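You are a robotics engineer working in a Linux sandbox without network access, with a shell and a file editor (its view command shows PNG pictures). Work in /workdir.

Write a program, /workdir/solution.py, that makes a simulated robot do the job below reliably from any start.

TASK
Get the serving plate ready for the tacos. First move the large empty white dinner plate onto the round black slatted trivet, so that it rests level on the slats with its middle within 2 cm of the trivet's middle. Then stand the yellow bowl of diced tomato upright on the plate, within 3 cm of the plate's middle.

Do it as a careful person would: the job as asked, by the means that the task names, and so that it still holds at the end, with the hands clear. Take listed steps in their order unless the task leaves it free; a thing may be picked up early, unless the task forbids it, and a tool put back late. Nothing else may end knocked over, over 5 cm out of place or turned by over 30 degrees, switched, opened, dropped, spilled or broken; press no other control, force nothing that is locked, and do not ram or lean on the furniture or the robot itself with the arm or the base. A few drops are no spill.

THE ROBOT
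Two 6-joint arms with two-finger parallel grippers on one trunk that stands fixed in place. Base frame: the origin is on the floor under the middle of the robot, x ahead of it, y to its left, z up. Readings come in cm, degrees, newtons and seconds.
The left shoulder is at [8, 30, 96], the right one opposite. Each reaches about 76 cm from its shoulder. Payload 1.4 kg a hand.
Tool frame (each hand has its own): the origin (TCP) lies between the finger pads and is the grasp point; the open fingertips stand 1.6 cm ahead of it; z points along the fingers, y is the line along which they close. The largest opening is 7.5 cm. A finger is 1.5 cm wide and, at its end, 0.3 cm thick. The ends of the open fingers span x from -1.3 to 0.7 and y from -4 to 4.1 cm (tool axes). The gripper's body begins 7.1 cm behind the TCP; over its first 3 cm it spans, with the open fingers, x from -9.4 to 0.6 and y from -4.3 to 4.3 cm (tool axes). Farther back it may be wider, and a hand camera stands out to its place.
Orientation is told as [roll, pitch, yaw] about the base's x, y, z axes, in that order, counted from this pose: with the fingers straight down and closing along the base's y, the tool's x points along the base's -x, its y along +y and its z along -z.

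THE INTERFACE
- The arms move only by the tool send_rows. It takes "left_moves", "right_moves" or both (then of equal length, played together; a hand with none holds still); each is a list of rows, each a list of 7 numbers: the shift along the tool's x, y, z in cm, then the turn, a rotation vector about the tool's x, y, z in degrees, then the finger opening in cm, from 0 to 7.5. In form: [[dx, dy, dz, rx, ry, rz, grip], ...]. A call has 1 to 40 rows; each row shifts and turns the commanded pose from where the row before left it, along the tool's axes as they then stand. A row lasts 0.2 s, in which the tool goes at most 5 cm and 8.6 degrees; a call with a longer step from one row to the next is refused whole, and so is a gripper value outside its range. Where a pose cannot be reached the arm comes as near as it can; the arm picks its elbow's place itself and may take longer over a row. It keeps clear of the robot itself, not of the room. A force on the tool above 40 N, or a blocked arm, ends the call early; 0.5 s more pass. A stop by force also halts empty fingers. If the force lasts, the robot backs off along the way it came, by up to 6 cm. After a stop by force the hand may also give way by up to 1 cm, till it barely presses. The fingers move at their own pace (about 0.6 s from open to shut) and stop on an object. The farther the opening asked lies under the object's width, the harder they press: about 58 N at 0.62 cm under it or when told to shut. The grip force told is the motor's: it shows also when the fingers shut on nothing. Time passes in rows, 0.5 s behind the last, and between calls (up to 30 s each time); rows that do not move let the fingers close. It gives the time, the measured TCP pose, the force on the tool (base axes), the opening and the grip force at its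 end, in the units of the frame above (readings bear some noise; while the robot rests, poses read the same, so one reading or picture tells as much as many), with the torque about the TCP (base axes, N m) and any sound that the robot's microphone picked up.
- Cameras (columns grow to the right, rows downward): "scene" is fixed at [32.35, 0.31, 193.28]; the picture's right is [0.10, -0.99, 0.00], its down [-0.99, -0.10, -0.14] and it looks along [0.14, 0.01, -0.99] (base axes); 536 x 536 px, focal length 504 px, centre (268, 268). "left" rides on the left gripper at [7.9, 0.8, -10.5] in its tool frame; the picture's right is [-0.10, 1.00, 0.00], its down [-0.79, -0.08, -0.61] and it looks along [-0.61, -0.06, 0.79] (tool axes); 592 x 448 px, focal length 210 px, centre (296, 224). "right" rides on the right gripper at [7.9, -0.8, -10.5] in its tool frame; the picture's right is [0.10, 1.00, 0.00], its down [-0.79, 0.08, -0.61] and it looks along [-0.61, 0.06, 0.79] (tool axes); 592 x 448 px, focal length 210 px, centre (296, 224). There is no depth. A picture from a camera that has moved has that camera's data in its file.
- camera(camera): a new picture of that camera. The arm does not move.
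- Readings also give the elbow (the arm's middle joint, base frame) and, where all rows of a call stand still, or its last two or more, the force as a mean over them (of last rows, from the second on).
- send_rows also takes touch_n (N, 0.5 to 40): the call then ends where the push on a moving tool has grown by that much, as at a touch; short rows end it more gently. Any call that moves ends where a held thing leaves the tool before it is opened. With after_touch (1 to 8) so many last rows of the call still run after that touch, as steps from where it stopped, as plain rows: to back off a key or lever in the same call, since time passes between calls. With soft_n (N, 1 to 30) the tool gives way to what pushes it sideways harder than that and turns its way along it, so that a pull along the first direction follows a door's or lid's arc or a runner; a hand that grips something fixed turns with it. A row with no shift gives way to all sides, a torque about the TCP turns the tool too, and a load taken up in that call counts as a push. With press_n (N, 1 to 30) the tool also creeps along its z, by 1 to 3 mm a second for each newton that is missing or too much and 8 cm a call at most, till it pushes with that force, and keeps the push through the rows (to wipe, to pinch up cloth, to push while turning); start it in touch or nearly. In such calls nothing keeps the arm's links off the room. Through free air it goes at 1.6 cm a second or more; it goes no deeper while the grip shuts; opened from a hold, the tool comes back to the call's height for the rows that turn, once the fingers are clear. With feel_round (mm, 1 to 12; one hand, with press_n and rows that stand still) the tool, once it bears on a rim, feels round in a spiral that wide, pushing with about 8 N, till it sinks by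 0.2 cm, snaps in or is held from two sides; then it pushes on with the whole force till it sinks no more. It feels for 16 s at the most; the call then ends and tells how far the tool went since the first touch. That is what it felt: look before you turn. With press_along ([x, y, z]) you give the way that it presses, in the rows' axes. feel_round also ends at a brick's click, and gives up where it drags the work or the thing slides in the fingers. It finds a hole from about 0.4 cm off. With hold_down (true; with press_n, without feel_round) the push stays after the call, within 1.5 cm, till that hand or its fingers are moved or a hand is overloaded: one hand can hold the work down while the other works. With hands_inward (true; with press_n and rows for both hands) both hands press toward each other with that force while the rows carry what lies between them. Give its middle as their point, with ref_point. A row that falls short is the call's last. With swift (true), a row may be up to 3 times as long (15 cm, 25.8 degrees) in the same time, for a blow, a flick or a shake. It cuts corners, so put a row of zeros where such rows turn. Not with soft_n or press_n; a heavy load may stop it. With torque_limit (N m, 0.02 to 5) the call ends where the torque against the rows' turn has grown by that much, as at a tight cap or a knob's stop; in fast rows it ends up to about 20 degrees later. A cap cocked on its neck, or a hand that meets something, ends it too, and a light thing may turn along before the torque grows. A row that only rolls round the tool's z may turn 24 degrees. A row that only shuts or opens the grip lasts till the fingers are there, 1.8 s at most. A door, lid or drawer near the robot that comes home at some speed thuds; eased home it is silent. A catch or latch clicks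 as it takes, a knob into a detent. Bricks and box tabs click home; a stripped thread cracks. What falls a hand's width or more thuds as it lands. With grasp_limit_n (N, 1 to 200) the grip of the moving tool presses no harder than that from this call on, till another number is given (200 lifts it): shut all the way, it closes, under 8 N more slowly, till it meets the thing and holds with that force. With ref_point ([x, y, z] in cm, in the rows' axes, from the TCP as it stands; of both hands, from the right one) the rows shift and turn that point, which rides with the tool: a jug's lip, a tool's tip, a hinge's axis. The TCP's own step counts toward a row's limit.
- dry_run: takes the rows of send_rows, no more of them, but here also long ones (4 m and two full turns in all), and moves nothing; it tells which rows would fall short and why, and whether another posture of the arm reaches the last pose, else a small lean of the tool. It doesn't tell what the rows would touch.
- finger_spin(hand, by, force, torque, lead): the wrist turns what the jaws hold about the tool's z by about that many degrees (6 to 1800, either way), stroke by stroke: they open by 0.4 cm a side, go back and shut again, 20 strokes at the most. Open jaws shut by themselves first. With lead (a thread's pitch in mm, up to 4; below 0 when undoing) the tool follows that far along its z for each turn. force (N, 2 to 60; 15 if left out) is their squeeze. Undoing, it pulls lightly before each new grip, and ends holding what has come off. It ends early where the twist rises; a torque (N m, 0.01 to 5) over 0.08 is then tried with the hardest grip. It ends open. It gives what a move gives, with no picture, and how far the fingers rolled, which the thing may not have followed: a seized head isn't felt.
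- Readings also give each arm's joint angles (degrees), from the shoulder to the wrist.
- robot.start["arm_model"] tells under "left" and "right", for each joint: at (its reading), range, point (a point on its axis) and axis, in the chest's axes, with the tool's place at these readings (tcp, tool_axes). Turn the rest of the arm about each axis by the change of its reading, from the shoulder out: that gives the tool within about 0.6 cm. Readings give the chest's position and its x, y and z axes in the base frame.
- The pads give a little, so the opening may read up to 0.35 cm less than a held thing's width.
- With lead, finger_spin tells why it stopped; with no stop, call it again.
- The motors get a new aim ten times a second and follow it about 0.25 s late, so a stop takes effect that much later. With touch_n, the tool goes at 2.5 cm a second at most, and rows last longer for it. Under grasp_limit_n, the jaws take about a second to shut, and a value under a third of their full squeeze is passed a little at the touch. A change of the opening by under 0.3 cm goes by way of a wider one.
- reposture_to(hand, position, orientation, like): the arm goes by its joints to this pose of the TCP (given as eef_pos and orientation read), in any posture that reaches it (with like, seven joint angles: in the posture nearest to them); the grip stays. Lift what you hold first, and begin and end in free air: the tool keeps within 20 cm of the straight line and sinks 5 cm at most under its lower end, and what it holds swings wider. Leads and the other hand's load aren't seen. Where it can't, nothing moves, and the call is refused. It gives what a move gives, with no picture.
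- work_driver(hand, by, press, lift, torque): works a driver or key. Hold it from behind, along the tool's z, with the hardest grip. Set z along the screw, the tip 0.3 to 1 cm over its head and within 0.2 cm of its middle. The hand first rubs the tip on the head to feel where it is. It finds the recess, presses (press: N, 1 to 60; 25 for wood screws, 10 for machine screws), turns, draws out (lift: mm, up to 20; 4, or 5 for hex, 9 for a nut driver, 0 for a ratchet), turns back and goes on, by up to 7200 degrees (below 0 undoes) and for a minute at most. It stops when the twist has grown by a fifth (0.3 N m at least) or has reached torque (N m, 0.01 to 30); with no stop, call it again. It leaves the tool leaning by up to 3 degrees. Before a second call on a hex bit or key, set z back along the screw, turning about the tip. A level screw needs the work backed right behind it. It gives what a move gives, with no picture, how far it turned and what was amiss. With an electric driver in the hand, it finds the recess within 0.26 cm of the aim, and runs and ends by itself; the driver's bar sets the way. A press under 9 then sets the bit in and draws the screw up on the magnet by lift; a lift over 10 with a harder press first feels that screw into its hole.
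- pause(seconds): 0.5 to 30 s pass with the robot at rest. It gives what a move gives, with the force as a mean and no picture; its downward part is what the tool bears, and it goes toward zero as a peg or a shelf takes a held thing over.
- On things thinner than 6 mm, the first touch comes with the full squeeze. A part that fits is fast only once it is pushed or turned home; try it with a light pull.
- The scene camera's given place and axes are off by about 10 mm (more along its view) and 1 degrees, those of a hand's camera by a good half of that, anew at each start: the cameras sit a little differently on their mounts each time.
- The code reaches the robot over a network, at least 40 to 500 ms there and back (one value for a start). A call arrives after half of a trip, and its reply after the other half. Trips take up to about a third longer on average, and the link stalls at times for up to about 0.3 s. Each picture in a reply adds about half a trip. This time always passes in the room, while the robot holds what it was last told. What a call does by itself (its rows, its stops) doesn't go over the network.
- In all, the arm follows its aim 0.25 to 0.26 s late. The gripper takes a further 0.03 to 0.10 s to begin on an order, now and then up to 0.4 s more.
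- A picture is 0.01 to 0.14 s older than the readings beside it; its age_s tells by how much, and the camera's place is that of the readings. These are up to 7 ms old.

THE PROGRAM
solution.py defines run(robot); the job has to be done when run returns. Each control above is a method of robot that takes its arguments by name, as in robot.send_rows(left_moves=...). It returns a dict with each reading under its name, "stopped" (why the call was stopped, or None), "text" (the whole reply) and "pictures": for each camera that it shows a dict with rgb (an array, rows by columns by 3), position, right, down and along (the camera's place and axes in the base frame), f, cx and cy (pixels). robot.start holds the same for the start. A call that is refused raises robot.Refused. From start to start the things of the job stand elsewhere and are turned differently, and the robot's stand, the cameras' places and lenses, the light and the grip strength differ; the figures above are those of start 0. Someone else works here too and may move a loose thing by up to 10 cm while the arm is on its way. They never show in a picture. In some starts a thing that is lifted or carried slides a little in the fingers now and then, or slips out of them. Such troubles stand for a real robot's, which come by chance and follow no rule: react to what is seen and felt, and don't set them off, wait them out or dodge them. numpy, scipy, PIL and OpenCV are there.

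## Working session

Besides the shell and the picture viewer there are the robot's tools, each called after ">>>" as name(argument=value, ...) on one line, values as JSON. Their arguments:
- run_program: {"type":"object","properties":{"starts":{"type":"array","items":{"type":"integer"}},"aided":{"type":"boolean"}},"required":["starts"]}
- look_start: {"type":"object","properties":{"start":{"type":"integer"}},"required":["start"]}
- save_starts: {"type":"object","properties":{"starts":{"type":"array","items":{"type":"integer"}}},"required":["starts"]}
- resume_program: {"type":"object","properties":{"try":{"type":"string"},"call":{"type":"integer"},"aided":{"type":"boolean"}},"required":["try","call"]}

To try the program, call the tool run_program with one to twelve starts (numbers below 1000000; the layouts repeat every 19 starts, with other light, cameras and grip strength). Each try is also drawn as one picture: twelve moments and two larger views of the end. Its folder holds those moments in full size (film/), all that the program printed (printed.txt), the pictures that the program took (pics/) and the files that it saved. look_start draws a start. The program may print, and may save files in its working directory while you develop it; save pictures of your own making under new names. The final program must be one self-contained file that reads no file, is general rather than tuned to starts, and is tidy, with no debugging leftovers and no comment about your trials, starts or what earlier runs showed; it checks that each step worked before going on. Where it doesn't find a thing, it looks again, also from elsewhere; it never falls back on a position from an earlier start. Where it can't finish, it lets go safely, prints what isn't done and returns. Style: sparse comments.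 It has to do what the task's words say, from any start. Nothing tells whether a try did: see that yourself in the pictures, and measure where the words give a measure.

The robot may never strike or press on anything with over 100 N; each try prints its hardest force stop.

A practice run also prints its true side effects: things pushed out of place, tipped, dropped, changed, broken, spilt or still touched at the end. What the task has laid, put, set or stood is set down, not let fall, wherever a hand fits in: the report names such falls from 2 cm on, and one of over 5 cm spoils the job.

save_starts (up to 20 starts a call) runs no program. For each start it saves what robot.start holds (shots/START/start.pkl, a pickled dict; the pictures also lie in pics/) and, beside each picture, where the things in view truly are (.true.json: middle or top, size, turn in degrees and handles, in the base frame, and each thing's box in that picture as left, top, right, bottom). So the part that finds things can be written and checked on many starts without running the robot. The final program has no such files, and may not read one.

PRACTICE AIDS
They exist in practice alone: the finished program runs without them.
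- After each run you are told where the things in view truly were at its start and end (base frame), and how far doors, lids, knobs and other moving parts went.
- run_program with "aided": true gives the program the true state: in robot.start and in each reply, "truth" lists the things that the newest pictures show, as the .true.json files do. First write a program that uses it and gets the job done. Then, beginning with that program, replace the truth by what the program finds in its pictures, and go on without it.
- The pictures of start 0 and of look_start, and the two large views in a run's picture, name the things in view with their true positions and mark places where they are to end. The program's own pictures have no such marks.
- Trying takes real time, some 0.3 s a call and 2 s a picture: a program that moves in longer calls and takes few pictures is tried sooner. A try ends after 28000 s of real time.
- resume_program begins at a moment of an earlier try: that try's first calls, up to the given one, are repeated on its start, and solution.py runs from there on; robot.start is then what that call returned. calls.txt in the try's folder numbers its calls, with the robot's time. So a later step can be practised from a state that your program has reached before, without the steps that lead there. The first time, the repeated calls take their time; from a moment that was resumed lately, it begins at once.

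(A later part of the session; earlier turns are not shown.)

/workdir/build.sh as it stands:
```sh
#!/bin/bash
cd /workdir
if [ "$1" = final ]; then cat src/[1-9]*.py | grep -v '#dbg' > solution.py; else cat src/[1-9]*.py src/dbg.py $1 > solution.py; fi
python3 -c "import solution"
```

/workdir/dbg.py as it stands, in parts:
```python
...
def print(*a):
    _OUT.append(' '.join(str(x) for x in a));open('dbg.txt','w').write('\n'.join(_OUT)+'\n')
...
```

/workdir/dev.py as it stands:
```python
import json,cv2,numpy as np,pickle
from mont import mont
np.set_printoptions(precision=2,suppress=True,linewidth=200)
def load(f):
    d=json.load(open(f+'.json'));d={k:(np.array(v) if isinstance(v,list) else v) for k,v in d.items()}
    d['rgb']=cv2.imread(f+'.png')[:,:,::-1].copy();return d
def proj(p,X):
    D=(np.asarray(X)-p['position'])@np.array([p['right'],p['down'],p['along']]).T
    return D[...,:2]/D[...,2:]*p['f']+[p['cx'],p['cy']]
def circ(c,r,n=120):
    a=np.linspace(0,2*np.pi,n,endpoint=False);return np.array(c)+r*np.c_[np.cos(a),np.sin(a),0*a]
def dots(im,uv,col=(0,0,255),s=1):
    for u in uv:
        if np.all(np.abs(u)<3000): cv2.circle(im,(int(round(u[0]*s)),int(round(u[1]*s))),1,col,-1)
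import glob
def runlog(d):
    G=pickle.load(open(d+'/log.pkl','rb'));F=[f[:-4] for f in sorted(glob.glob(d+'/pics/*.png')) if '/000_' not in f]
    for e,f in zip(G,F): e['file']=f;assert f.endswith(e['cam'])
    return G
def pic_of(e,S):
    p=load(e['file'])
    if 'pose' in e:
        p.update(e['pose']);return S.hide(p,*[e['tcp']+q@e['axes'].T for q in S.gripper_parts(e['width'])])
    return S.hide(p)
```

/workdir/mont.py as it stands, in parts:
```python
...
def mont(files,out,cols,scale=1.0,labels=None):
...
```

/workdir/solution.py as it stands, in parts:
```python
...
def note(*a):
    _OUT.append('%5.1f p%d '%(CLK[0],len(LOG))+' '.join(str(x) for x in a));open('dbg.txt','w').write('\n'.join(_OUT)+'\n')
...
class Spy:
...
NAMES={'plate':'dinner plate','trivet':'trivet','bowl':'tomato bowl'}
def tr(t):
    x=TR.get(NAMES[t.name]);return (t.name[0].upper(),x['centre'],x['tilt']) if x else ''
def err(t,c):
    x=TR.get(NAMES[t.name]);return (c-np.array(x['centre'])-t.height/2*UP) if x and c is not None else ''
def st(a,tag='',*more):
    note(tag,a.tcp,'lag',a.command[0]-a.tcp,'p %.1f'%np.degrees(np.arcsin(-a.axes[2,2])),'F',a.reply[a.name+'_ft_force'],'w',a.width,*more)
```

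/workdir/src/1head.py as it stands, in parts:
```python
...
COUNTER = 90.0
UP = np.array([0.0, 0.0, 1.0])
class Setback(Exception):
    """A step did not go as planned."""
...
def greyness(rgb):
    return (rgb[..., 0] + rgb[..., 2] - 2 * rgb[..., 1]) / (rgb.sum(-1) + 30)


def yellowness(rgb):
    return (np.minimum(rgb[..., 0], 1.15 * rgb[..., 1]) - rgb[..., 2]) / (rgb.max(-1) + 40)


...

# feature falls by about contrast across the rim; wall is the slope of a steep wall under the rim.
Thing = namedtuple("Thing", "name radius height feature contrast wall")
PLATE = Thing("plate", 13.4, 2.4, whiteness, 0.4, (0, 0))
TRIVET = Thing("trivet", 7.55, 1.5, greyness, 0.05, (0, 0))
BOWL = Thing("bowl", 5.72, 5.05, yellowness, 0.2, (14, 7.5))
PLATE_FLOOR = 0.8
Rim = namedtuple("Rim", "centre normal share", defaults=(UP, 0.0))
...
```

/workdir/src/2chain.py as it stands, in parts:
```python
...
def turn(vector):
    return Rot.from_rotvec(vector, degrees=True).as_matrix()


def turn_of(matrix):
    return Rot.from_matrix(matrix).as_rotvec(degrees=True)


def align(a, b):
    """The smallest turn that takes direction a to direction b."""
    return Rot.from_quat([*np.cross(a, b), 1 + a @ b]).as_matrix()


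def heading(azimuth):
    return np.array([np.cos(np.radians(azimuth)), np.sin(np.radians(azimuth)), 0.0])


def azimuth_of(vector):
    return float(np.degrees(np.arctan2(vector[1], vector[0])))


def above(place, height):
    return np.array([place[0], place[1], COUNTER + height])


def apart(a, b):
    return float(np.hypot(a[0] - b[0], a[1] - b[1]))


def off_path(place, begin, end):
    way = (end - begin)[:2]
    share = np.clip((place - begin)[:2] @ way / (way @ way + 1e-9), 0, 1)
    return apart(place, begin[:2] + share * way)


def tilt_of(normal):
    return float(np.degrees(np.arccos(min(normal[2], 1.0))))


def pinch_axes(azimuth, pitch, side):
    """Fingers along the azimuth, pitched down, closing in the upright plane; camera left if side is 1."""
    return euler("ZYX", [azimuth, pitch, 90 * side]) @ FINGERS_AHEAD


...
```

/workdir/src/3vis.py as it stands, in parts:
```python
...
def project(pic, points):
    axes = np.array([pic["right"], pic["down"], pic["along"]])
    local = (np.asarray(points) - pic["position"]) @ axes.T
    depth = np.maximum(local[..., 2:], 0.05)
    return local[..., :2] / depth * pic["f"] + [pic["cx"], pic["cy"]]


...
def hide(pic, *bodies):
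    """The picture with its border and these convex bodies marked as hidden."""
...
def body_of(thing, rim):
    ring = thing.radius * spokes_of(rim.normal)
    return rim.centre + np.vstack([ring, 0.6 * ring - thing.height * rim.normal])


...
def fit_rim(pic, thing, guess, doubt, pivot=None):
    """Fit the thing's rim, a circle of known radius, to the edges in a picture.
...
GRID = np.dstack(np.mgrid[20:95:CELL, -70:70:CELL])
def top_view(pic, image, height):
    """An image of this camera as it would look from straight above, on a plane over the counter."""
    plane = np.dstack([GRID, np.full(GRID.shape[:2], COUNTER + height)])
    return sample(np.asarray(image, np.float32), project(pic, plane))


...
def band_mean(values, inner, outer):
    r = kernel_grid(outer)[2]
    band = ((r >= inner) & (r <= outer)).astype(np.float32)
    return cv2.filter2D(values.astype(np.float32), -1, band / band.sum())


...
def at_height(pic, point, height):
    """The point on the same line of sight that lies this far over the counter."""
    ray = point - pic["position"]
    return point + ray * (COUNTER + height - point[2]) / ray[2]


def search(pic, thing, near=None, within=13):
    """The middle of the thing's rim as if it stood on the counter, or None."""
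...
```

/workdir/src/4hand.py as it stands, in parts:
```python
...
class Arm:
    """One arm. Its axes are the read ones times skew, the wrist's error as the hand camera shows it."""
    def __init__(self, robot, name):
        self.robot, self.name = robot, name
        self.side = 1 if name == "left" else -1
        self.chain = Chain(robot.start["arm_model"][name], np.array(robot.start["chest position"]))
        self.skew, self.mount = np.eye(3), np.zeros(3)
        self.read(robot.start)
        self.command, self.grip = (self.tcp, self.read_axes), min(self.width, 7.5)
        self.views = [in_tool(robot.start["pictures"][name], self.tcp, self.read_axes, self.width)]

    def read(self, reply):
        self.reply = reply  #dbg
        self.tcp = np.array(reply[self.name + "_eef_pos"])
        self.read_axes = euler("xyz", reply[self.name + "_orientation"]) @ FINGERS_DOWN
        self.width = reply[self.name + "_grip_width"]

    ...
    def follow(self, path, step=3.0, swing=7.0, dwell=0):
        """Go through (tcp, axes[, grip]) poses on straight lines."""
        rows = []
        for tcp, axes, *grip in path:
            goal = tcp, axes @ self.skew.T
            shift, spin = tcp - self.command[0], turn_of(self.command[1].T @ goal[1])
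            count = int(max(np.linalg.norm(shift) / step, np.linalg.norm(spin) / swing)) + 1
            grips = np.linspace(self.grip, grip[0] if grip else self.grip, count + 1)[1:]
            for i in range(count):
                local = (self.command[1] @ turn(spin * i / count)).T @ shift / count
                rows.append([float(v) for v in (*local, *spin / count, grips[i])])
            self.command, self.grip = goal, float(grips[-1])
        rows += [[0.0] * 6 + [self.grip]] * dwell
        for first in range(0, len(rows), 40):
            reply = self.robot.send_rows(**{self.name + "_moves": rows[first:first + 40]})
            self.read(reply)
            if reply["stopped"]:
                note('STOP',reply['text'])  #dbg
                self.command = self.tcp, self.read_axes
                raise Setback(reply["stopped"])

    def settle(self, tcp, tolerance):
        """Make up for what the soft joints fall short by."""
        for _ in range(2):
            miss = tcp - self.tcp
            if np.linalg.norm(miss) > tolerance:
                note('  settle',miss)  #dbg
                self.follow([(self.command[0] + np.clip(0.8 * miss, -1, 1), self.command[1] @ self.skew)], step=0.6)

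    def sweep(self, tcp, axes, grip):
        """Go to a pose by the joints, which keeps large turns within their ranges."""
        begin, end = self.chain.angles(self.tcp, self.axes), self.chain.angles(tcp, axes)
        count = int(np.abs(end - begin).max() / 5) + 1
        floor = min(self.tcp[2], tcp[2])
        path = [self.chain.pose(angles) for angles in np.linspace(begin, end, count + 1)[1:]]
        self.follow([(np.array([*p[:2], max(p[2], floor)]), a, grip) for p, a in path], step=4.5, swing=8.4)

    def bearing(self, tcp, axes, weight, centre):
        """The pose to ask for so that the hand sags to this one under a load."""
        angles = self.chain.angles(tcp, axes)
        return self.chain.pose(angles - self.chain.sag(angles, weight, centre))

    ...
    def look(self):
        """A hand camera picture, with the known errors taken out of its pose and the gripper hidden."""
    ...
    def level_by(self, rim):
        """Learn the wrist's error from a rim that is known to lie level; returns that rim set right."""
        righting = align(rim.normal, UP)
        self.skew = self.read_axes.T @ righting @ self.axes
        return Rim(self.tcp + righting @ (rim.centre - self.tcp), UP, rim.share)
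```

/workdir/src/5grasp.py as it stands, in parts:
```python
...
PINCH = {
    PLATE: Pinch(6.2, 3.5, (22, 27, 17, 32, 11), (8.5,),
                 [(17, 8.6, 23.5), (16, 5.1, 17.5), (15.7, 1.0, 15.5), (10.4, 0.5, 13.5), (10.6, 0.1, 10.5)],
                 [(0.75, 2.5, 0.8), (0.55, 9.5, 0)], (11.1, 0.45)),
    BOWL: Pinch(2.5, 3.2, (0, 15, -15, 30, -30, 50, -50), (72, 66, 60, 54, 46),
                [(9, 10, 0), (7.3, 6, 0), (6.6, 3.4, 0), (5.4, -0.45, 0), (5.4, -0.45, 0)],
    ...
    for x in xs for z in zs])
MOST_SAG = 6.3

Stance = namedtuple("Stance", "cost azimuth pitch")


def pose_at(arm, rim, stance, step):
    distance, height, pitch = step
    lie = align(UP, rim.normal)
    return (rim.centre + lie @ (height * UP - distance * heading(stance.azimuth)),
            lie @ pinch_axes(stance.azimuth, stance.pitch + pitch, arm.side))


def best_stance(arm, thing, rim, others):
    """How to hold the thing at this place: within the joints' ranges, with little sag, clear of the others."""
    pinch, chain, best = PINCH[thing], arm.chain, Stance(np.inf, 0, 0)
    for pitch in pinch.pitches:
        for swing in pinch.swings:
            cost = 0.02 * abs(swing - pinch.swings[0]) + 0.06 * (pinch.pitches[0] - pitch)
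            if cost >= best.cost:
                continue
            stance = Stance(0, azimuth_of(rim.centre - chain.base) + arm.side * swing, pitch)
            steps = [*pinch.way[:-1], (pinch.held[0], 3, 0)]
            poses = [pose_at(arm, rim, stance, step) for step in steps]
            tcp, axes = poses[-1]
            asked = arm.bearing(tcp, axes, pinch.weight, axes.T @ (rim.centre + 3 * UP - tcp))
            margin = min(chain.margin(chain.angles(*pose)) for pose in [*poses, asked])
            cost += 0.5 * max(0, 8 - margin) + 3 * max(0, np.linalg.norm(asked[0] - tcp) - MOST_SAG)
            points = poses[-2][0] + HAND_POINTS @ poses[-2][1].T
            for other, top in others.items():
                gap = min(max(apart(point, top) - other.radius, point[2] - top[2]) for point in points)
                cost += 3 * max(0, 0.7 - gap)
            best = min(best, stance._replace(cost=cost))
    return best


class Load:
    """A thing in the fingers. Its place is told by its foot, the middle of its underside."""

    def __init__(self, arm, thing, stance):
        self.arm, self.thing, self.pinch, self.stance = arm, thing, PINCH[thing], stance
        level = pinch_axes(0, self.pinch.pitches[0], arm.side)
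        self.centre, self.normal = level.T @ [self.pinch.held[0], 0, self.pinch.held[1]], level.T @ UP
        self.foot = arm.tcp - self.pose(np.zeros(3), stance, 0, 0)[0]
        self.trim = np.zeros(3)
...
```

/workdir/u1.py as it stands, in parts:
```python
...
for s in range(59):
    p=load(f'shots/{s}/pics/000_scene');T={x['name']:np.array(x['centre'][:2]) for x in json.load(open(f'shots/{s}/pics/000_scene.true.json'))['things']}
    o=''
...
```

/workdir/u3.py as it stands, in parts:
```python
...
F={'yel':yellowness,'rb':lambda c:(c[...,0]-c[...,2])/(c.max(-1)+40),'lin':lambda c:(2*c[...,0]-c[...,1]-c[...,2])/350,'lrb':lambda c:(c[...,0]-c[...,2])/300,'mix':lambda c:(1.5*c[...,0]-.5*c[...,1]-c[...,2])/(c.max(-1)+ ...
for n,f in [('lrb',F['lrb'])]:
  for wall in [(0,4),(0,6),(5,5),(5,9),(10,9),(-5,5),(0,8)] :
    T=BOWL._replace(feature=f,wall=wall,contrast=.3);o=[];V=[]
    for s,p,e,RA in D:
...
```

View /workdir/a.png

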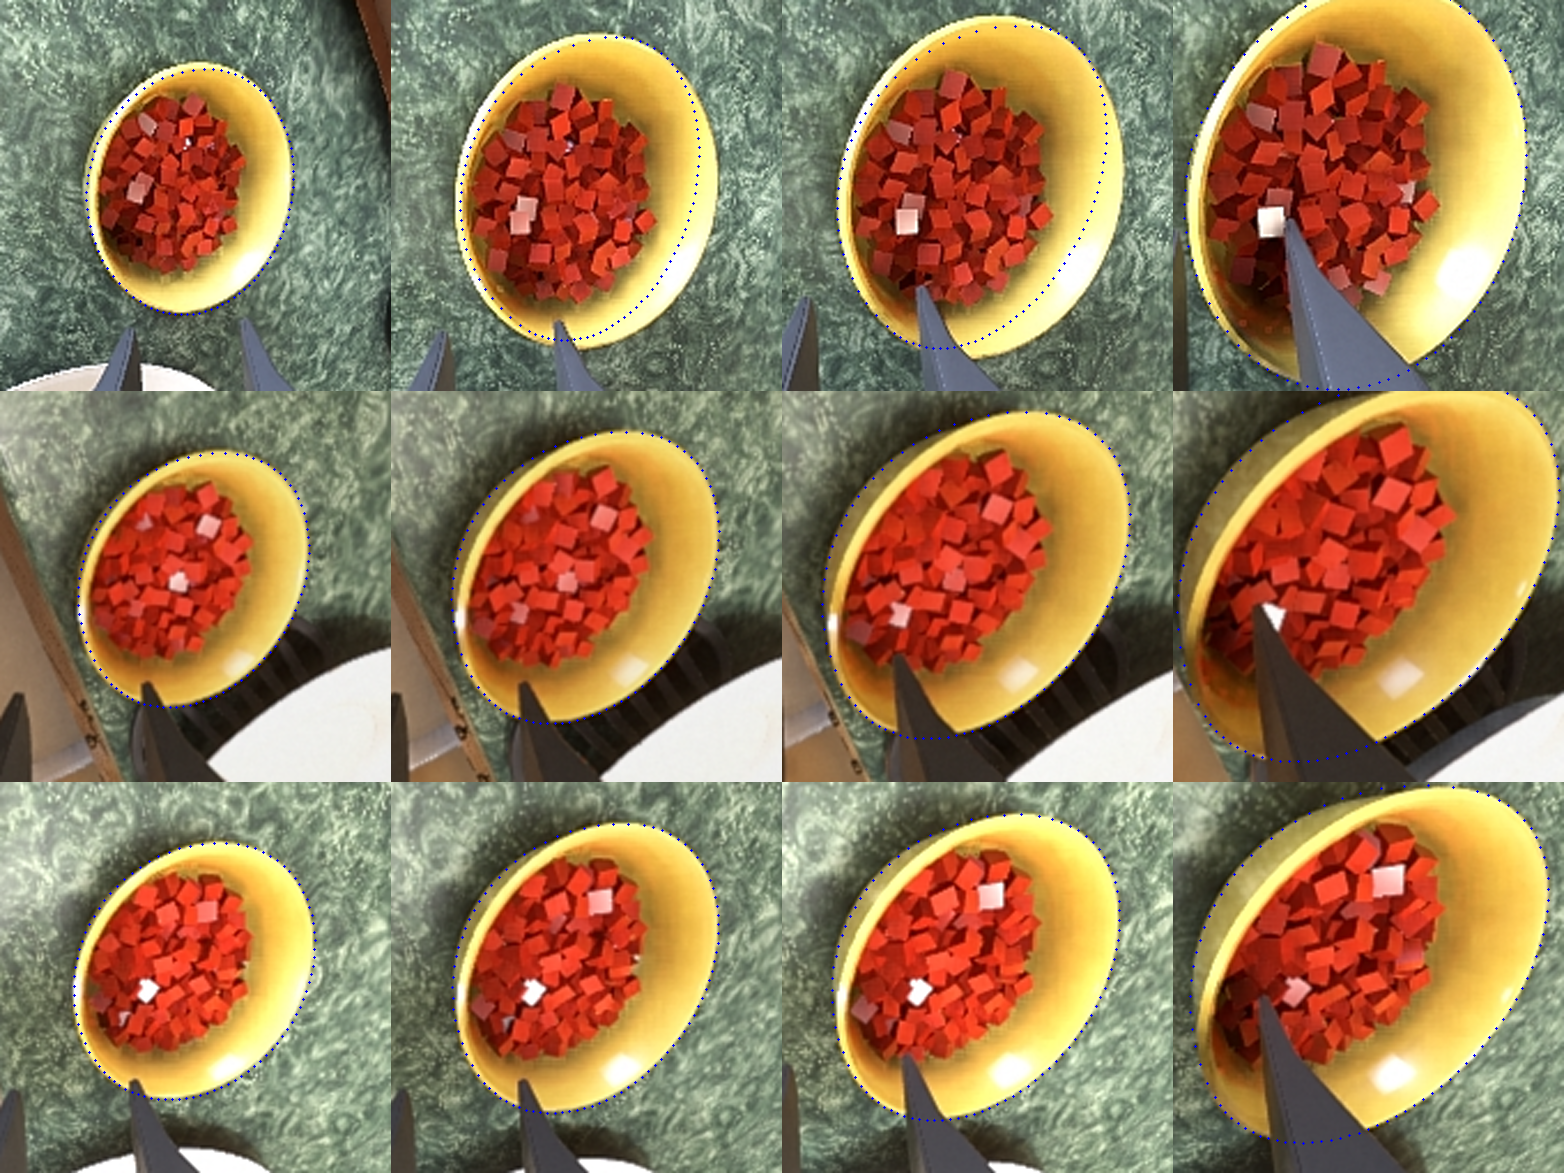

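```bash
cd /workdir && python3 - <<'EOF'
s=open('u3.py').read()
s=s.replace("[('lrb',F['lrb'])]","[('t70',lambda c:np.tanh((c[...,0]-c[...,2])/70)),('t50',lambda c:.5*np.tanh((c[...,0]-c[...,2]-45)/45)),('clip',lambda c:np.clip((c[...,0]-c[...,2])/100,0,1))]").replace("[(0,4),(0,6),(5,5),(5,9),(10,9),(-5,5),(0,8)]","[(0,6),(5,7),(8,9)]").replace("contrast=.3","contrast=.4")
open('u3.py','w').write(s)
EOF
python3 u3.py
```

```text
t70 (0, 6) share [0.89 0.84 0.83 0.73] sd [0.52 0.62 0.08 0.13 0.36] mean [0.19 0.92 0.13 0.36 0.39]
[ 2.77  1.9   0.07  1.01 -0.41  0.76  1.37  0.18  0.03  0.52  0.48 -0.95  0.11  0.55  0.28 -3.24  1.34  0.14 -0.16  1.18]
t70 (5, 7) share [0.9  0.85 0.84 0.72] sd [0.51 0.32 0.09 0.12 0.35] mean [-0.96  1.66 -0.05  0.5   0.21]
[ 2.01  2.69 -0.07  1.14 -0.51 -0.56  2.06 -0.01  0.19  0.3  -0.87 -0.16 -0.08  0.7   0.05 -4.44  2.05 -0.03 -0.03  0.98]
t70 (8, 9) share [0.9  0.86 0.85 0.76] sd [0.44 0.23 0.09 0.12 0.33] mean [-1.26  1.76 -0.1   0.53  0.16]
[ 1.78  2.76 -0.11  1.15 -0.54 -0.93  2.28 -0.07  0.24  0.23 -1.09 -0.15 -0.12  0.72  0.02 -4.81  2.13 -0.09 -0.    0.92]
t50 (0, 6) share [0.88 0.76 0.81 0.74] sd [0.58 1.86 0.07 0.26 0.35] mean [ 0.42 -0.15  0.2   0.19  0.35]
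[ 3.14 -1.79  0.16  0.53 -0.45  0.91  1.17  0.22 -0.02  0.51  0.67 -1.17  0.24  0.45  0.18 -3.05  1.18  0.2  -0.2   1.15]
t50 (5, 7) share [0.89 0.78 0.84 0.74] sd [0.54 1.72 0.06 0.27 0.33] mean [-0.73  0.55  0.03  0.33  0.15]
[ 2.4  -1.04  0.03  0.68 -0.58 -0.32  1.98  0.05  0.14  0.28 -0.61 -0.5   0.03  0.59 -0.02 -4.38  1.77  0.01 -0.08  0.93]
t50 (8, 9) share [0.9  0.78 0.84 0.77] sd [0.43 1.62 0.06 0.26 0.31] mean [-1.    0.71 -0.02  0.36  0.11]
[ 2.16 -0.83 -0.01  0.7  -0.62 -0.7   2.12 -0.02  0.18  0.22 -0.77 -0.43 -0.01  0.61 -0.04 -4.69  1.98 -0.05 -0.04  0.88]
clip (0, 6) share [0.89 0.79 0.72 0.75] sd [0.6  2.69 0.09 0.29 0.37] mean [ 0.49 -1.4   0.21  0.1   0.36]
[ 3.76 -6.9   0.2   0.17 -0.27  0.98  1.11  0.26 -0.05  0.49  0.28 -0.94  0.18  0.48  0.09 -3.06  1.13  0.21 -0.21  1.13]
clip (5, 7) share [0.89 0.8  0.74 0.76] sd [0.6  2.27 0.1  0.28 0.32] mean [-0.72 -0.46  0.03  0.25  0.12]
[ 2.73 -5.03  0.06  0.37 -0.6  -0.24  1.82  0.07  0.11  0.28 -0.95 -0.29 -0.03  0.63 -0.1  -4.41  1.64  0.01 -0.1   0.91]
clip (8, 9) share [0.89 0.79 0.76 0.75] sd [0.57 2.15 0.1  0.29 0.3 ] mean [-1.02 -0.29 -0.02  0.28  0.07]
[ 2.45 -4.7   0.01  0.39 -0.66 -0.57  1.97  0.02  0.16  0.22 -1.19 -0.23 -0.07  0.65 -0.14 -4.76  1.81 -0.05 -0.07  0.86]
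```

```bash
cd /workdir && python3 - <<'EOF'
import re
def sub(f,a,b):
    s=open(f).read();assert a in s,(f,a);open(f,'w').write(s.replace(a,b))
sub('src/1head.py','''def yellowness(rgb):
    return (np.minimum(rgb[..., 0], 1.15 * rgb[..., 1]) - rgb[..., 2]) / (rgb.max(-1) + 40)''','''def warmth(rgb):
    return np.tanh((rgb[..., 0] - rgb[..., 2]) / 70)''')
sub('src/1head.py','yellowness, 0.2, (14, 7.5)','warmth, 0.4, (5, 9)')
sub('src/1head.py','# feature falls by about contrast across the rim; wall is the slope of a steep wall under the rim.','# The feature falls by about contrast across the outline; wall is the side\'s lean at the rim and its radius of curvature.')
sub('src/4hand.py','''            if reply["stopped"]:
                note('STOP',reply['text'])  #dbg
                self.command = self.tcp, self.read_axes
                raise Setback(reply["stopped"])
''','''            if reply["stopped"] or "out of reach" in reply["text"]:
                st(self,'STOP',[l for l in reply['text'].split('\\n') if not l.startswith(('left_','right_','chest'))])  #dbg
                self.command = self.tcp, self.read_axes
                if "blocked" in reply["text"]:
                    self.most_sag -= 0.6
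                raise Setback(reply["stopped"] or "a pose was out of reach")
''')
sub('src/4hand.py','self.skew, self.mount = np.eye(3), np.zeros(3)','self.skew, self.mount, self.most_sag = np.eye(3), np.zeros(3), 6.3')
sub('src/5grasp.py','MOST_SAG = 6.3\n','')
sub('src/5grasp.py','''            cost += 0.5 * max(0, 8 - margin) + 3 * max(0, np.linalg.norm(asked[0] - tcp) - MOST_SAG)
''','''            sag = np.linalg.norm(asked[0] - tcp)
            cost += 0.5 * max(0, 8 - margin) + 0.1 * max(0, sag - 4) + 3 * max(0, sag - arm.most_sag)
''')
sub('src/5grasp.py','''    lie = align(UP, rim.normal)
    return (rim.centre + lie @ (height * UP - distance * heading(stance.azimuth)),
            lie @ pinch_axes(stance.azimuth, stance.pitch + pitch, arm.side))
''','''    lie, ahead = align(UP, rim.normal), heading(stance.azimuth)
    roll = turn(turn_of(lie) @ ahead * ahead)
    return (rim.centre + lie @ (height * UP - distance * ahead),
            roll @ pinch_axes(stance.azimuth, stance.pitch + pitch, arm.side))
''')
s=open('src/5grasp.py').read()
s=s[:s.index('class Load')]+'''def draw_out(arm, pinch):
    """Open the fingers gently and take them back along the way in."""
    tcp, axes = arm.command[0], arm.command[1] @ arm.skew
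    azimuth = azimuth_of(axes[:, 2])
    way = [(tcp - distance * heading(azimuth) + height * UP, turn(pitch * heading(azimuth + 90)) @ axes)
           for distance, height, pitch in np.subtract(pinch.way[-2:0:-1], pinch.way[-1])]
    easing = [(tcp, axes, grip) for grip in (0.5, 1.0, 1.6) if grip > arm.grip]
    arm.follow([*easing, (*way[0], pinch.opening)], swing=1.2, dwell=1)
    arm.follow(way[1:], step=1.2)


class Load:
    """A thing in the fingers. Its place is told by its foot, the middle of its underside.

    offset: what to add to a place in the scene camera's view to get it in the arm's.
    """

    def __init__(self, arm, thing, stance, offset):
        self.arm, self.thing, self.pinch = arm, thing, PINCH[thing]
        self.stance, self.offset = stance, offset
        level = pinch_axes(0, self.pinch.pitches[0], arm.side)
        self.centre, self.normal = level.T @ [self.pinch.held[0], 0, self.pinch.held[1]], level.T @ UP
        self.aim = self.foot

    @property
    def rim(self):
        return Rim(self.arm.tcp + self.arm.axes @ self.centre, self.arm.axes @ self.normal)

    @property
    def foot(self):
        return self.rim.centre - self.thing.height * self.rim.normal

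    def pose(self, foot, stance, added_pitch=0.0, borne=1.0):
        axes = pinch_axes(stance.azimuth, self.pinch.pitches[0], self.arm.side)
        across = heading(stance.azimuth + 90)
        axes = turn((stance.pitch - self.pinch.pitches[0]) * across) @ align(axes @ self.normal, UP) @ axes
        tcp = foot - axes @ (self.centre - self.thing.height * self.normal)
        return self.arm.bearing(tcp, turn(added_pitch * across) @ axes, borne * self.pinch.weight, self.centre)

    def inspect(self):
        """See how the thing sits in the fingers; returns the picture with the thing hidden."""
        arm, pic = self.arm, self.arm.look()
        rim = fit_rim(pic, self.thing, self.rim, (1.2, 0.4, 4), arm.tcp)
        st(arm,'inspect','share %.2f'%rim.share,'moved',rim.centre-self.rim.centre,'n',np.degrees(rim.normal[:2]),'miss',self.aim+self.thing.height*rim.normal-rim.centre,'err',err(self.thing,rim.centre),tr(self.thing))  #dbg
        if arm.width < EMPTY or rim.share < 0.2:
            raise Setback(f"the {self.thing.name} does not sit firmly in the fingers")
        self.centre, self.normal = arm.axes.T @ (rim.centre - arm.tcp), arm.axes.T @ rim.normal
        return hide(pic, body_of(self.thing, rim))

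    def lift(self, level, height):
        rise, pitch, borne = self.pinch.landing[0]
        self.aim = above(self.aim, self.offset[2] + height)
        first = self.pose(above(self.aim, self.offset[2] + level + rise), self.stance, pitch, borne)
        self.arm.follow([first, self.pose(self.aim, self.stance)], step=0.6, swing=2.5)

    def move(self, foot, stance=None):
        stance, distance = stance or self.stance, apart(foot, self.aim)
        count = int(distance / 6) + 2
        path = [self.pose(place, Stance(*between)) for place, between
                in zip(np.linspace(self.aim, foot, count), np.linspace(self.stance, stance, count))]
        self.aim, self.stance = foot, stance
        self.arm.follow(path, step=1.6 if distance > 4 else 0.6, swing=2.5)

    def set_down(self, level):
        foot = above(self.aim, self.offset[2] + level)
        self.arm.follow([self.pose(foot + rise * UP, self.stance, pitch, borne)
                         for rise, pitch, borne in self.pinch.landing], step=0.6, swing=2)
        st(self.arm,'landed');self.arm.look();note(tr(self.thing))  #dbg


'''
s=s.replace('\nStance = ','EMPTY = 0.08\n\nStance = ')
open('src/5grasp.py','w').write(s)
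EOF
cat >> src/3vis.py <<'EOF'
def bare_spots(pic, thing, place):
    """Places where the counter is bare enough for the thing, the nearest first."""
    grey = cv2.GaussianBlur(greyness(top_view(pic, pic["rgb"], 0)), (0, 0), 3)
    shown = top_view(pic, pic["hidden"], 0) < 0.5
    itself = top_view(pic, hide(pic, body_of(thing, Rim(place)))["hidden"], 0) > 0.5
    bare = shown & (itself | (grey < np.percentile(grey[shown], 25) + 0.028))
    spots = GRID[::12, ::12][band_mean(bare, 0, thing.radius + 1)[::12, ::12] > 0.985]
    return sorted(spots, key=lambda spot: apart(spot, place))


EOF
cat > src/6job.py <<'EOF'
# ---------------------------------------------------------------- the job

SIDE_BY_SIDE = PLATE.radius + BOWL.radius


class Job:
    """at: the middle of each thing's rim, as the scene camera places it."""

    def __init__(self, robot):
        self.robot = robot
        self.arms = [Arm(robot, "right"), Arm(robot, "left")]
        self.troubles = Setback, robot.Refused
        self.at, self.plate_home, self.plate_level = {}, None, False
        self.reaching, self.load = None, None

    def level_under(self, thing, place):
        """How high over the counter the thing's foot rests at this place."""
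        if thing is PLATE:
            return np.interp(apart(place, self.at[TRIVET]), (5, 14.5, 19), (TRIVET.height, 0.7, 0))
        floor = self.level_under(PLATE, self.at[PLATE]) + PLATE_FLOOR
        return np.interp(apart(place, self.at[PLATE]), (4, 12, 16), (floor, floor + 1.3, 0))

    def lies_flat(self, thing):
        distance = apart(self.at[thing], self.at[TRIVET if thing is PLATE else PLATE])
        return distance > 19 or distance < 4 and (thing is PLATE or self.lies_flat(PLATE))

    def others(self, thing):
        return {other: top for other, top in self.at.items() if other is not thing}

    def overview(self):
        return hide(self.robot.camera(camera="scene")["pictures"]["scene"])

    def look_around(self, thing):
        """Search again with the arms moved, and through the hand cameras."""
        for arm, y in zip(self.arms[::-1] * 2, (38, -30, 20, -18)):
            arm.sweep(above((36, y), 26), pinch_axes(20 * arm.side, 60, arm.side), 7.5)
            sightings = [(pic, search(pic, thing)) for pic in (self.overview(), arm.look())]
            self.park(arm)
            for pic, point in sightings:
                if point is not None:
                    return pic, point
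        raise Setback(f"the {thing.name} is nowhere to be seen")

    def survey(self):
        pic = self.overview()
        sightings = {}
        for thing in (PLATE, BOWL):
            point = search(pic, thing)
            sightings[thing] = self.look_around(thing) if point is None else (pic, point)
        plate, known = sightings[PLATE][1], self.at.get(TRIVET)
        trivet = search(hide(pic, body_of(PLATE, Rim(plate))), TRIVET, known)
        if trivet is None:
            covered = known is not None and apart(known, plate) < SIDE_BY_SIDE
            trivet = known if covered else self.look_around(TRIVET)[1]
        self.at[TRIVET] = trivet
        for thing, (view, point) in sightings.items():
            self.at[thing] = at_height(view, point, self.level_under(thing, point) + thing.height)
        if self.plate_home is None or apart(plate, trivet) > 9:
            self.plate_home = plate
        note('survey',*[(tr(t),err(t,c)) for t,c in self.at.items()])  #dbg

    def park(self, arm):
        rest = above((26, 35 * arm.side), 14)
        if arm.tcp[2] < rest[2] - 3:
            arm.follow([(above(arm.tcp, 12), arm.axes)])
        if np.linalg.norm(arm.tcp - rest) > 1.5:
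            arm.sweep(rest, pinch_axes(10 * arm.side, 60, arm.side), 3.5)
            st(arm,'parked')  #dbg
            arm.command = arm.tcp, arm.read_axes

    def let_go(self):
        load, reaching = self.load, self.reaching
        self.load = None
        if load and load.arm.width > EMPTY:
            load.set_down(self.level_under(load.thing, load.aim - load.offset))
        self.reaching = None
        if reaching:
            draw_out(*reaching)

    def clear(self):
        """Set down what is held where it is, and take the hands away."""
        if self.load:
            self.load.aim = self.load.foot
            self.load.stance = self.load.stance._replace(azimuth=azimuth_of(self.load.arm.axes[:, 2]))
        for _ in range(4):
            try:
                self.let_go()
                for arm in self.arms:
                    self.park(arm)
                return
            except self.troubles as trouble:
                print("While clearing:", trouble)

    def stance(self, arm, thing, place):
        rim = Rim(above(place, self.level_under(thing, place) + thing.height))
        return best_stance(arm, thing, rim, self.others(thing))

    def effort(self, thing, *places):
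        """The cost of holding the thing at all these places, and the arm that does it best."""
        costs = [sum(self.stance(arm, thing, place).cost for place in places) for arm in self.arms]
        return min(costs), self.arms[np.argmin(costs)]

    def route(self, thing, goal):
        """The arm to use, and a spot to hand the thing over at if one arm cannot go all the way."""
        start, relay = self.at[thing], None
        least, arm = self.effort(thing, start, goal)
        if least > 2.5:
            for spot in bare_spots(self.overview(), thing, start)[:150]:
                first, first_arm = self.effort(thing, start, spot)
                cost = 1.5 + first + self.effort(thing, spot, goal)[0] + 0.01 * apart(start, spot)
                if cost < least:
                    least, arm, relay = cost, first_arm, spot
        note('route',thing.name,'%.2f'%least,arm.name,relay)  #dbg
        if least > 7.5:
            raise Setback(f"the {thing.name} cannot be taken to its place with either arm")
        return arm, relay

    def travel_height(self, thing, begin, end):
        """As low as clears what lies on the way."""
        tops = [top[2] - COUNTER for other, top in self.others(thing).items()
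                if other is not BOWL and off_path(top, begin, end) < thing.radius + other.radius + 1]
        return max([0, *tops]) + (2.0 if thing is PLATE else 1.4)

    def pick(self, arm, thing):
        pinch, rim, flat = PINCH[thing], Rim(self.at[thing]), self.lies_flat(thing)
        stance = self.stance(arm, thing, rim.centre)
        arm.sweep(*pose_at(arm, rim, stance, pinch.way[0]), pinch.opening)
        doubts = [(4, 1, 4) if flat else (4, 2.5, 8), (2.5, 0.7, 2), (1.5, 0.5, 1), (1, 0.5, 1)]
        for i, doubt in enumerate(doubts):
            seen = fit_rim(arm.look(), thing, rim, doubt, arm.tcp)
            st(arm,'view%d'%i,'share %.2f'%seen.share,'d',seen.centre-rim.centre,'tilt %.1f'%tilt_of(seen.normal),'err',err(thing,seen.centre),tr(thing))  #dbg
            if seen.share < 0.35 or apart(seen.centre, rim.centre) > 1.7 * doubt[0]:
                raise Setback(f"the {thing.name} is not where it was")
            rim = arm.level_by(seen) if flat else seen
            if i == 0:
                offset = rim.centre - self.at[thing]
                stance = best_stance(arm, thing, rim, {key: top + offset for key, top in self.others(thing).items()})
                note(stance)  #dbg
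            tcp, axes = pose_at(arm, rim, stance, pinch.way[i + 1])
            if i == 2:
                self.reaching = arm, pinch
            if i < 3:
                arm.follow([(tcp, axes)], step=1 if self.reaching else 2)
                arm.settle(tcp, 0.6 if i else 1.5)
        arm.follow([(tcp, axes, 1), (tcp, axes, 0)], step=0.2, dwell=3)
        st(arm,'shut')  #dbg
        if not EMPTY < arm.width < 1.3:
            raise Setback(f"the fingers did not get the {thing.name}'s rim")
        self.load = Load(arm, thing, stance, rim.centre - self.at[thing])
        place = self.at[thing]
        self.load.lift(self.level_under(thing, place), self.travel_height(thing, place, place))
        self.load.inspect()

    def carry(self, place):
        load = self.load
        height = self.travel_height(load.thing, load.foot - load.offset, above(place, 0))
        foot = above(place, height) + load.offset
        if foot[2] > load.foot[2] + 0.6:
            load.move(np.array([*load.aim[:2], foot[2]]))
        stance = self.stance(load.arm, load.thing, place)
        note('carry',foot,stance)  #dbg
        if stance.cost > 6:
            raise Setback(f"this arm cannot take the {load.thing.name} any farther")
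        load.move(foot, stance)
        return load.inspect()

    def shift(self, arm, thing, spot):
        self.pick(arm, thing)
        self.carry(spot)
        self.let_go()

    def track_plate(self):
        """Find the held plate in the scene; returns the picture with the plate hidden."""
        load, pic = self.load, self.overview()
        guess = Rim(load.rim.centre - load.offset, load.rim.normal)
        seen = fit_rim(pic, PLATE, guess, (2.5, 1.5, 1))
        if seen.share < 0.45:
            raise Setback("the plate is not seen in the hand")
        self.at[PLATE] = at_height(pic, seen.centre, guess.centre[2] - COUNTER)
        load.offset = load.rim.centre - self.at[PLATE]
        note('track %.2f'%seen.share,'offset',load.offset,'togo',(self.at[TRIVET]-self.at[PLATE])[:2],err(PLATE,self.at[PLATE]),err(TRIVET,self.at[TRIVET]),tr(TRIVET))  #dbg
        return hide(pic, body_of(PLATE, seen))

    def bowl_in_way(self, place, gap):
        return off_path(above(place, 0), self.at[PLATE], self.at[TRIVET]) < SIDE_BY_SIDE + gap

    def move_bowl_aside(self):
        start = self.at[BOWL]
        spots = [spot for spot in bare_spots(self.overview(), BOWL, start) if not self.bowl_in_way(spot, 3.5)]
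        if not spots:
            raise Setback("there is no room to set the bowl aside")
        spot = min(spots[:40], key=lambda spot: self.effort(BOWL, start, spot)[0] + 0.1 * apart(start, spot))
        note('aside',spot)  #dbg
        self.shift(self.effort(BOWL, start, spot)[1], BOWL, spot)

    def place_plate(self):
        self.plate_level = False
        arm, relay = self.route(PLATE, self.at[TRIVET])
        if relay is not None:
            return self.shift(arm, PLATE, relay)
        self.pick(arm, PLATE)
        load = self.load
        for distance in (21, 12):
            if distance < 20 or apart(self.at[PLATE], self.at[TRIVET]) > distance:
                self.carry(short_of(self.at[TRIVET], self.plate_home, distance))
                pic = self.track_plate()
                trivet, bowl = search(pic, TRIVET, self.at[TRIVET]), search(pic, BOWL, self.at[BOWL])
                if trivet is None:
                    raise Setback("the trivet is not where it was")
                self.at[TRIVET] = trivet
                if bowl is not None and self.bowl_in_way(bowl, 0.5):
                    raise Setback("the bowl is in the plate's way")
        self.carry(short_of(self.at[TRIVET], self.plate_home, 0.5))
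        for _ in range(3):
            self.track_plate()
            miss = (self.at[TRIVET] - self.at[PLATE]) * [1, 1, 0]
            if np.linalg.norm(miss) < 0.5:
                break
            load.move(load.aim + miss)
            load.inspect()
        self.let_go()
        stood = Rim(above(load.aim, load.offset[2] + TRIVET.height + PLATE.height))
        seen = fit_rim(arm.look(), PLATE, stood, (1.5, 0.7, 3), arm.tcp)
        st(arm,'after','share %.2f'%seen.share,seen.centre-stood.centre,'tilt %.1f'%tilt_of(seen.normal),tr(PLATE),tr(TRIVET))  #dbg
        self.plate_level = seen.share > 0.3 and tilt_of(seen.normal) < 4

    def place_bowl(self):
        plate = self.at[PLATE]
        arm, relay = self.route(BOWL, plate)
        if relay is not None:
            return self.shift(arm, BOWL, relay)
        self.pick(arm, BOWL)
        load = self.load
        if apart(self.at[BOWL], plate) > SIDE_BY_SIDE + 4:
            self.carry(short_of(plate, self.at[BOWL], SIDE_BY_SIDE + 2.5))
        pic = self.overview()
        point = search(hide(pic, body_of(BOWL, Rim(load.rim.centre - load.offset))), PLATE, plate)
        if point is not None and apart(at_height(pic, point, plate[2] - COUNTER), plate) > 1.5:
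            raise Setback("the plate is not where it was")
        pic = self.carry(plate)
        for height in (1.8, 1.0):
            seen = fit_rim(pic, PLATE, Rim(plate + load.offset), (2, 0.7, 3), arm.tcp)
            note('plate share %.2f'%seen.share,seen.centre-plate-load.offset,np.degrees(seen.normal[:2]),err(PLATE,seen.centre),err(BOWL,load.rim.centre))  #dbg
            if seen.share > 0.25:
                load.offset = arm.level_by(seen).centre - plate
            load.move(plate + load.offset + (PLATE_FLOOR - PLATE.height + height) * UP)
            pic = load.inspect()
        self.let_go()

    def plate_done(self):
        tolerance = 1.7 if self.bowl_in_way(self.at[BOWL], 0) else 1.3
        return self.plate_level and apart(self.at[PLATE], self.at[TRIVET]) < tolerance

    def bowl_done(self):
        return self.plate_done() and apart(self.at[BOWL], self.at[PLATE]) < 2.3

    def advance(self):
        if self.plate_done():
            self.place_bowl()
        elif self.bowl_in_way(self.at[BOWL], 1.1):
            self.move_bowl_aside()
        else:
            self.place_plate()

    def work(self, rounds=12):
        for left in range(rounds, -1, -1):
            self.clear()
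            try:
                self.survey()
                if self.bowl_done():
                    print("Done: the plate is on the trivet and the bowl stands on the plate.")
                    return
                if left:
                    self.advance()
            except self.troubles as trouble:
                note('SETBACK',trouble)  #dbg
                print("Setback:", trouble)
        self.clear()
        if not self.plate_done():
            print("Not done: the plate does not rest level in the middle of the trivet.")
        print("Not done: the bowl does not stand in the middle of the plate.")


def run(robot):
    robot = Spy(robot)  #dbg
    Job(robot).work()
EOF
python3 - <<'EOF'
s=open('/workdir/src/2chain.py').read()
s=s.replace('def tilt_of','''def short_of(goal, start, distance):
    return goal + distance * heading(azimuth_of(start - goal))


def tilt_of''');open('/workdir/src/2chain.py','w').write(s)
EOF
./build.sh; cat > u4.py <<'EOF'
from dev import *
import solution as S
from solution import *
N=[];S.note=lambda *a:N.append(a[-1])
V=[]
for s in range(59):
    p=hide(load(f'shots/{s}/pics/000_scene'));T={x['name']:np.array(x['centre'][:2]) for x in json.load(open(f'shots/{s}/pics/000_scene.true.json'))['things']}
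    N.clear();A={t:search(p,t) for t in (PLATE,TRIVET,BOWL)}
    o=' '.join('%.1f'%apart(c,T[NAMES[t.name]]) if c is not None else 'NONE' for t,c in A.items())+' '.join(N).replace('score','|').replace('vis 1.00','').replace('   share','')
    N.clear();q=hide(p,*[body_of(t,Rim(c)) for t,c in A.items()]);B=[search(q,t) for t in A]
    print(s,o,'  false:',[b for b in B if b is not None],' '.join(N).replace('score','|').replace('vis','').replace('   share','sh'))
    if s in (0,2,9,15,17,22,34,36):
        im=p['rgb'][:,:,::-1].copy()
        for t,col in((BOWL,(0,255,255)),(PLATE,(255,0,0))):
            for c in bare_spots(p,t,A[t]): cv2.circle(im,tuple(project(p,above(c,0)).astype(int).tolist()),3,col,-1)
        V.append(im)
mont(V,'a.png',4,.7)
EOF
python3 u4.py
```

```text
0 1.4 1.8 2.1| 0.67   0.83 | 0.68   1.00 | 0.78   0.91   false: [array([80.57, 64.99, 95.05])] | 0.26  0.64 | 0.32  1.00 sh 0.31 | 0.39  0.26 sh 0.13
1 1.8 1.9 1.7| 0.60   0.80 | 0.71   1.00 | 0.64   0.78   false: [] | 0.27  0.31 | 0.31  1.00 sh 0.34 | 0.00  -0.00
2 1.4 1.3 1.0| 0.69   0.90 | 0.50   0.84 | 0.73   0.96   false: [] | 0.15  0.66 | 0.30  0.81 | 0.16  1.00
3 0.9 0.4 1.0| 0.59   0.77 | 0.73   1.00 | 0.75   0.82   false: [] | 0.22  0.62 | 0.32  1.00 sh 0.36 | 0.00  0.00
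4 2.3 1.8 1.6| 0.74   1.00 | 0.63   0.99 | 0.79   1.00   false: [] | 0.14  0.64 | 0.30  1.00 | 0.00  1.00
5 3.2 3.5 3.8| 0.76   1.00 | 0.62   1.00 | 0.77   0.99   false: [] | 0.15  0.52 | 0.32  0.25 sh 0.08 | 0.00  -0.00
6 0.7 0.7 1.4| 0.77   1.00 | 0.69   1.00 | 0.78   0.99   false: [] | 0.17  0.89 | 0.39  1.00 sh 0.38 | 0.00  1.00
7 4.6 4.2 3.9| 0.75   1.00 | 0.69   1.00 | 0.76   0.92   false: [] | 0.22  0.76 | 0.32  0.43 sh 0.20 | 0.09  0.29
8 0.9 0.9 0.9| 0.75   0.97 | 0.65   1.00 | 0.79   0.97   false: [] | 0.17  1.00 | 0.36  0.97 sh 0.33 | 0.35  0.44 sh 0.12
9 2.0 1.8 1.9| 0.79   1.00 | 0.70   1.00 | 0.76   1.00   false: [] | 0.25  0.28 | 0.38  0.81 sh 0.36 | 0.27  0.92
10 2.9 3.2 3.3| 0.77   1.00 | 0.73   1.00 | 0.77   0.92   false: [] | 0.25  0.36 | 0.32  1.00 sh 0.31 | 0.00  0.00
11 1.5 1.5 1.5| 0.69   0.86 | 0.70   1.00 | 0.78   0.99   false: [] | 0.17  0.73 | 0.33  1.00 sh 0.33 | 0.00  -0.00
12 2.5 2.2 2.2| 0.80   1.00 | 0.70   1.00 | 0.75   1.00   false: [] | 0.23  0.64 | 0.33  1.00 sh 0.41 | 0.38  0.39 sh 0.11
13 0.9 0.8 0.7| 0.73   1.00 | 0.66   0.97 | 0.79   1.00   false: [] | 0.24  0.86 | 0.30  0.71 sh 0.27 | 0.00  -0.00
14 2.1 2.1 1.9| 0.55   0.68 | 0.71   1.00 | 0.67   0.79   false: [array([86.23, 62.19, 91.5 ])] | 0.21  0.78 | 0.42  0.39 sh 0.23 | 0.00  0.00
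15 1.5 1.4 1.2| 0.77   1.00 | 0.66   0.99 | 0.77   1.00   false: [] | 0.14  0.80 | 0.31  0.60 sh 0.21 | 0.00  0.00
16 1.2 1.2 1.2| 0.77   1.00 | 0.55   0.80 | 0.78   0.99   false: [] | 0.14  0.45 | 0.34  0.45 sh 0.14 | 0.14  1.00
17 1.1 0.5 0.6| 0.78   1.00 | 0.63   1.00 | 0.81   1.00   false: [] | 0.17  0.86 | 0.31  0.68 sh 0.28 | 0.00  1.00
18 3.2 2.6 2.2| 0.72   0.91 | 0.70   0.99 | 0.77   0.93   false: [] | 0.17  0.72 | 0.31  0.55 sh 0.22 | 0.00  0.00
19 1.8 1.4 1.3| 0.68   0.93 | 0.69   1.00 | 0.79   0.92   false: [] | 0.16  0.86 | 0.27  1.00 | 0.00  -0.00
20 2.1 2.5 3.0| 0.60   0.80 | 0.71   1.00 | 0.64   0.83   false: [array([75.28, 66.14, 95.05])] | 0.23  0.53 | 0.35  1.00 sh 0.30 | 0.43  0.42 sh 0.21
21 2.1 2.3 2.8| 0.64   0.87 | 0.70   1.00 | 0.73   0.91   false: [] | 0.24  0.54 | 0.36  1.00 sh 0.31 | 0.33  1.00 sh 0.27
22 1.2 1.5 1.7| 0.62   0.81 | 0.62   0.98 | 0.79   1.00   false: [] | 0.23  0.89 | 0.35  0.47 sh 0.18 | 0.19  0.27
23 3.4 2.8 2.6| 0.76   1.00 | 0.62   0.98 | 0.74   0.97   false: [] | 0.18  0.89 | 0.33  1.00 sh 0.40 | 0.33  1.00 sh 0.27
24 2.7 3.0 3.1| 0.76   0.99 | 0.63   0.99 | 0.75   0.92   false: [] | 0.22  0.51 | 0.24  0.77 | 0.00  1.00
25 2.5 2.8 3.5| 0.78   1.00 | 0.63   1.00 | 0.78   0.98   false: [] | 0.16  1.00 | 0.35  1.00 sh 0.33 | 0.28  0.72
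26 3.1 2.4 2.2| 0.77   1.00 | 0.67   1.00 | 0.76   0.96   false: [] | 0.22  0.86 | 0.34  0.55 sh 0.27 | 0.00  1.00
27 1.6 1.1 1.2| 0.73   0.94 | 0.75   1.00 | 0.78   1.00   false: [] | 0.27  0.41 | 0.33  1.00 sh 0.36 | 0.00  -0.00
28 2.6 1.6 1.7| 0.79   1.00 | 0.70   1.00 | 0.77   0.92   false: [] | 0.27  0.24 | 0.33  1.00 sh 0.36 | 0.05  0.41
29 3.0 2.7 2.8| 0.76   1.00 | 0.74   1.00 | 0.78   0.90   false: [] | 0.23  0.47 | 0.33  1.00 sh 0.34 | 0.00  0.00
30 2.2 1.7 1.0| 0.68   0.89 | 0.61   0.93 | 0.78   0.99   false: [] | 0.13  0.83 | 0.32  1.00 sh 0.32 | 0.00  1.00
31 2.0 1.0 0.8| 0.78   1.00 | 0.54   0.91 | 0.79   1.00   false: [] | 0.20  0.64 | 0.30  1.00 sh 0.29 | 0.00  1.00
32 3.2 3.3 3.5| 0.69   0.90 | 0.69   1.00 | 0.79   0.92   false: [] | 0.19  0.95 | 0.32  0.59 sh 0.22 | 0.00  0.83
33 0.8 0.5 0.5| 0.65   0.84 | 0.69   1.00 | 0.77   0.99   false: [] | 0.21  0.56 | 0.32  1.00 sh 0.31 | 0.00  0.00
34 1.8 2.3 2.8| 0.76   1.00 | 0.73   0.94 | 0.72   0.91   false: [] | 0.20  1.00 | 0.33  1.00 sh 0.38 | 0.21  1.00
35 0.9 0.6 0.9| 0.78   1.00 | 0.56   0.81 | 0.79   0.92   false: [] | 0.24  0.41 | 0.40  1.00 sh 0.33 | 0.00  0.00
36 1.9 2.3 2.5| 0.77   1.00 | 0.63   0.99 | 0.80   1.00   false: [] | 0.15  1.00 | 0.31  1.00 sh 0.33 | 0.00  1.00
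37 1.3 1.1 0.9| 0.68   0.90 | 0.68   1.00 | 0.76   0.99   false: [] | 0.18  0.42 | 0.34  1.00 sh 0.37 | 0.00  0.00
38 1.8 2.2 2.6| 0.65   0.88 | 0.66   0.99 | 0.75   0.94   false: [] | 0.18  0.51 | 0.36  1.00 sh 0.38 | 0.25  1.00
39 1.6 1.3 1.5| 0.64   0.79 | 0.69   1.00 | 0.77   0.93   false: [] | 0.26  0.51 | 0.27  1.00 | 0.00  0.00
40 0.7 0.5 0.5| 0.67   0.88 | 0.70   1.00 | 0.76   1.00   false: [] | 0.26  0.55 | 0.36  1.00 sh 0.38 | 0.32  1.00 sh 0.22
41 1.2 1.3 1.5| 0.64   0.83 | 0.67   1.00 | 0.78   1.00   false: [] | 0.16  0.65 | 0.29  0.33 | 0.00  1.00
42 1.6 1.3 1.4| 0.76   1.00 | 0.66   0.93 | 0.77   0.97   false: [array([63.79, 59.19, 95.05])] | 0.21  1.00 | 0.33  1.00 sh 0.28 | 0.36  0.36 sh 0.22
43 2.0 1.7 1.7| 0.78   1.00 | 0.66   0.99 | 0.79   0.99   false: [array([93.19,  6.48, 91.5 ])] | 0.16  0.84 | 0.39  0.27 sh 0.20 | 0.00  1.00
44 1.5 1.7 2.2| 0.77   1.00 | 0.67   1.00 | 0.76   1.00   false: [] | 0.15  1.00 | 0.37  1.00 sh 0.31 | 0.32  1.00 sh 0.27
45 1.4 1.1 1.1| 0.73   1.00 | 0.63   0.98 | 0.76   0.98   false: [] | 0.20  0.84 | 0.35  0.58 sh 0.23 | 0.09  0.32
46 2.0 2.2 2.8| 0.76   1.00 | 0.64   1.00 | 0.77   0.97   false: [] | 0.17  0.43 | 0.34  0.64 sh 0.19 | 0.27  0.64
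47 1.5 1.2 1.1| 0.77   1.00 | 0.67   1.00 | 0.78   0.92   false: [array([ 28.08, -53.84,  92.4 ])] | 0.32  0.19 sh 0.13 | 0.35  0.95 sh 0.27 | 0.00  0.00
48 1.3 1.3 1.1| 0.79   1.00 | 0.72   1.00 | 0.77   0.99   false: [] | 0.21  0.75 | 0.39  0.98 sh 0.37 | 0.30  1.00
49 1.3 1.5 1.6| 0.71   0.92 | 0.55   0.83 | 0.80   1.00   false: [] | 0.18  1.00 | 0.33  1.00 sh 0.41 | 0.00  0.00
50 2.9 2.1 2.4| 0.76   1.00 | 0.70   0.97 | 0.75   0.98   false: [] | 0.16  1.00 | 0.32  0.35 sh 0.14 | 0.00  0.00
51 2.1 2.5 2.9| 0.71   1.00 | 0.61   0.90 | 0.77   1.00   false: [] | 0.16  0.80 | 0.34  0.59 sh 0.27 | -0.00  0.00
52 1.5 0.8 0.6| 0.63   0.82 | 0.72   1.00 | 0.66   0.88   false: [] | 0.24  0.42 | 0.28  1.00 | 0.00  -0.00
53 0.3 0.6 0.7| 0.78   1.00 | 0.73   1.00 | 0.79   0.98   false: [] | 0.19  0.76 | 0.28  1.00 | 0.00  0.00
54 1.1 1.2 1.2| 0.77   1.00 | 0.56   0.81 | 0.76   0.98   false: [array([89.75, 11.09, 95.05])] | 0.20  0.91 | 0.32  0.76 sh 0.27 | 0.33  0.28 sh 0.17
55 1.5 0.7 0.4| 0.81   1.00 | 0.73   1.00 | 0.81   1.00   false: [] | 0.25  0.58 | 0.27  0.70 | 0.00  0.00
56 0.7 0.5 0.7| 0.66   0.83 | 0.70   1.00 | 0.77   1.00   false: [] | 0.22  0.57 | 0.26  1.00 | 0.00  0.00
57 1.6 1.3 1.1| 0.71   0.93 | 0.70   0.99 | 0.78   1.00   false: [] | 0.12  0.56 | 0.32  0.67 sh 0.26 | 0.00  0.00
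58 1.3 1.1 1.1| 0.63   0.80 | 0.70   1.00 | 0.77   0.92   false: [] | 0.22  0.53 | 0.35  0.59 sh 0.24 | 0.00  -0.00
```

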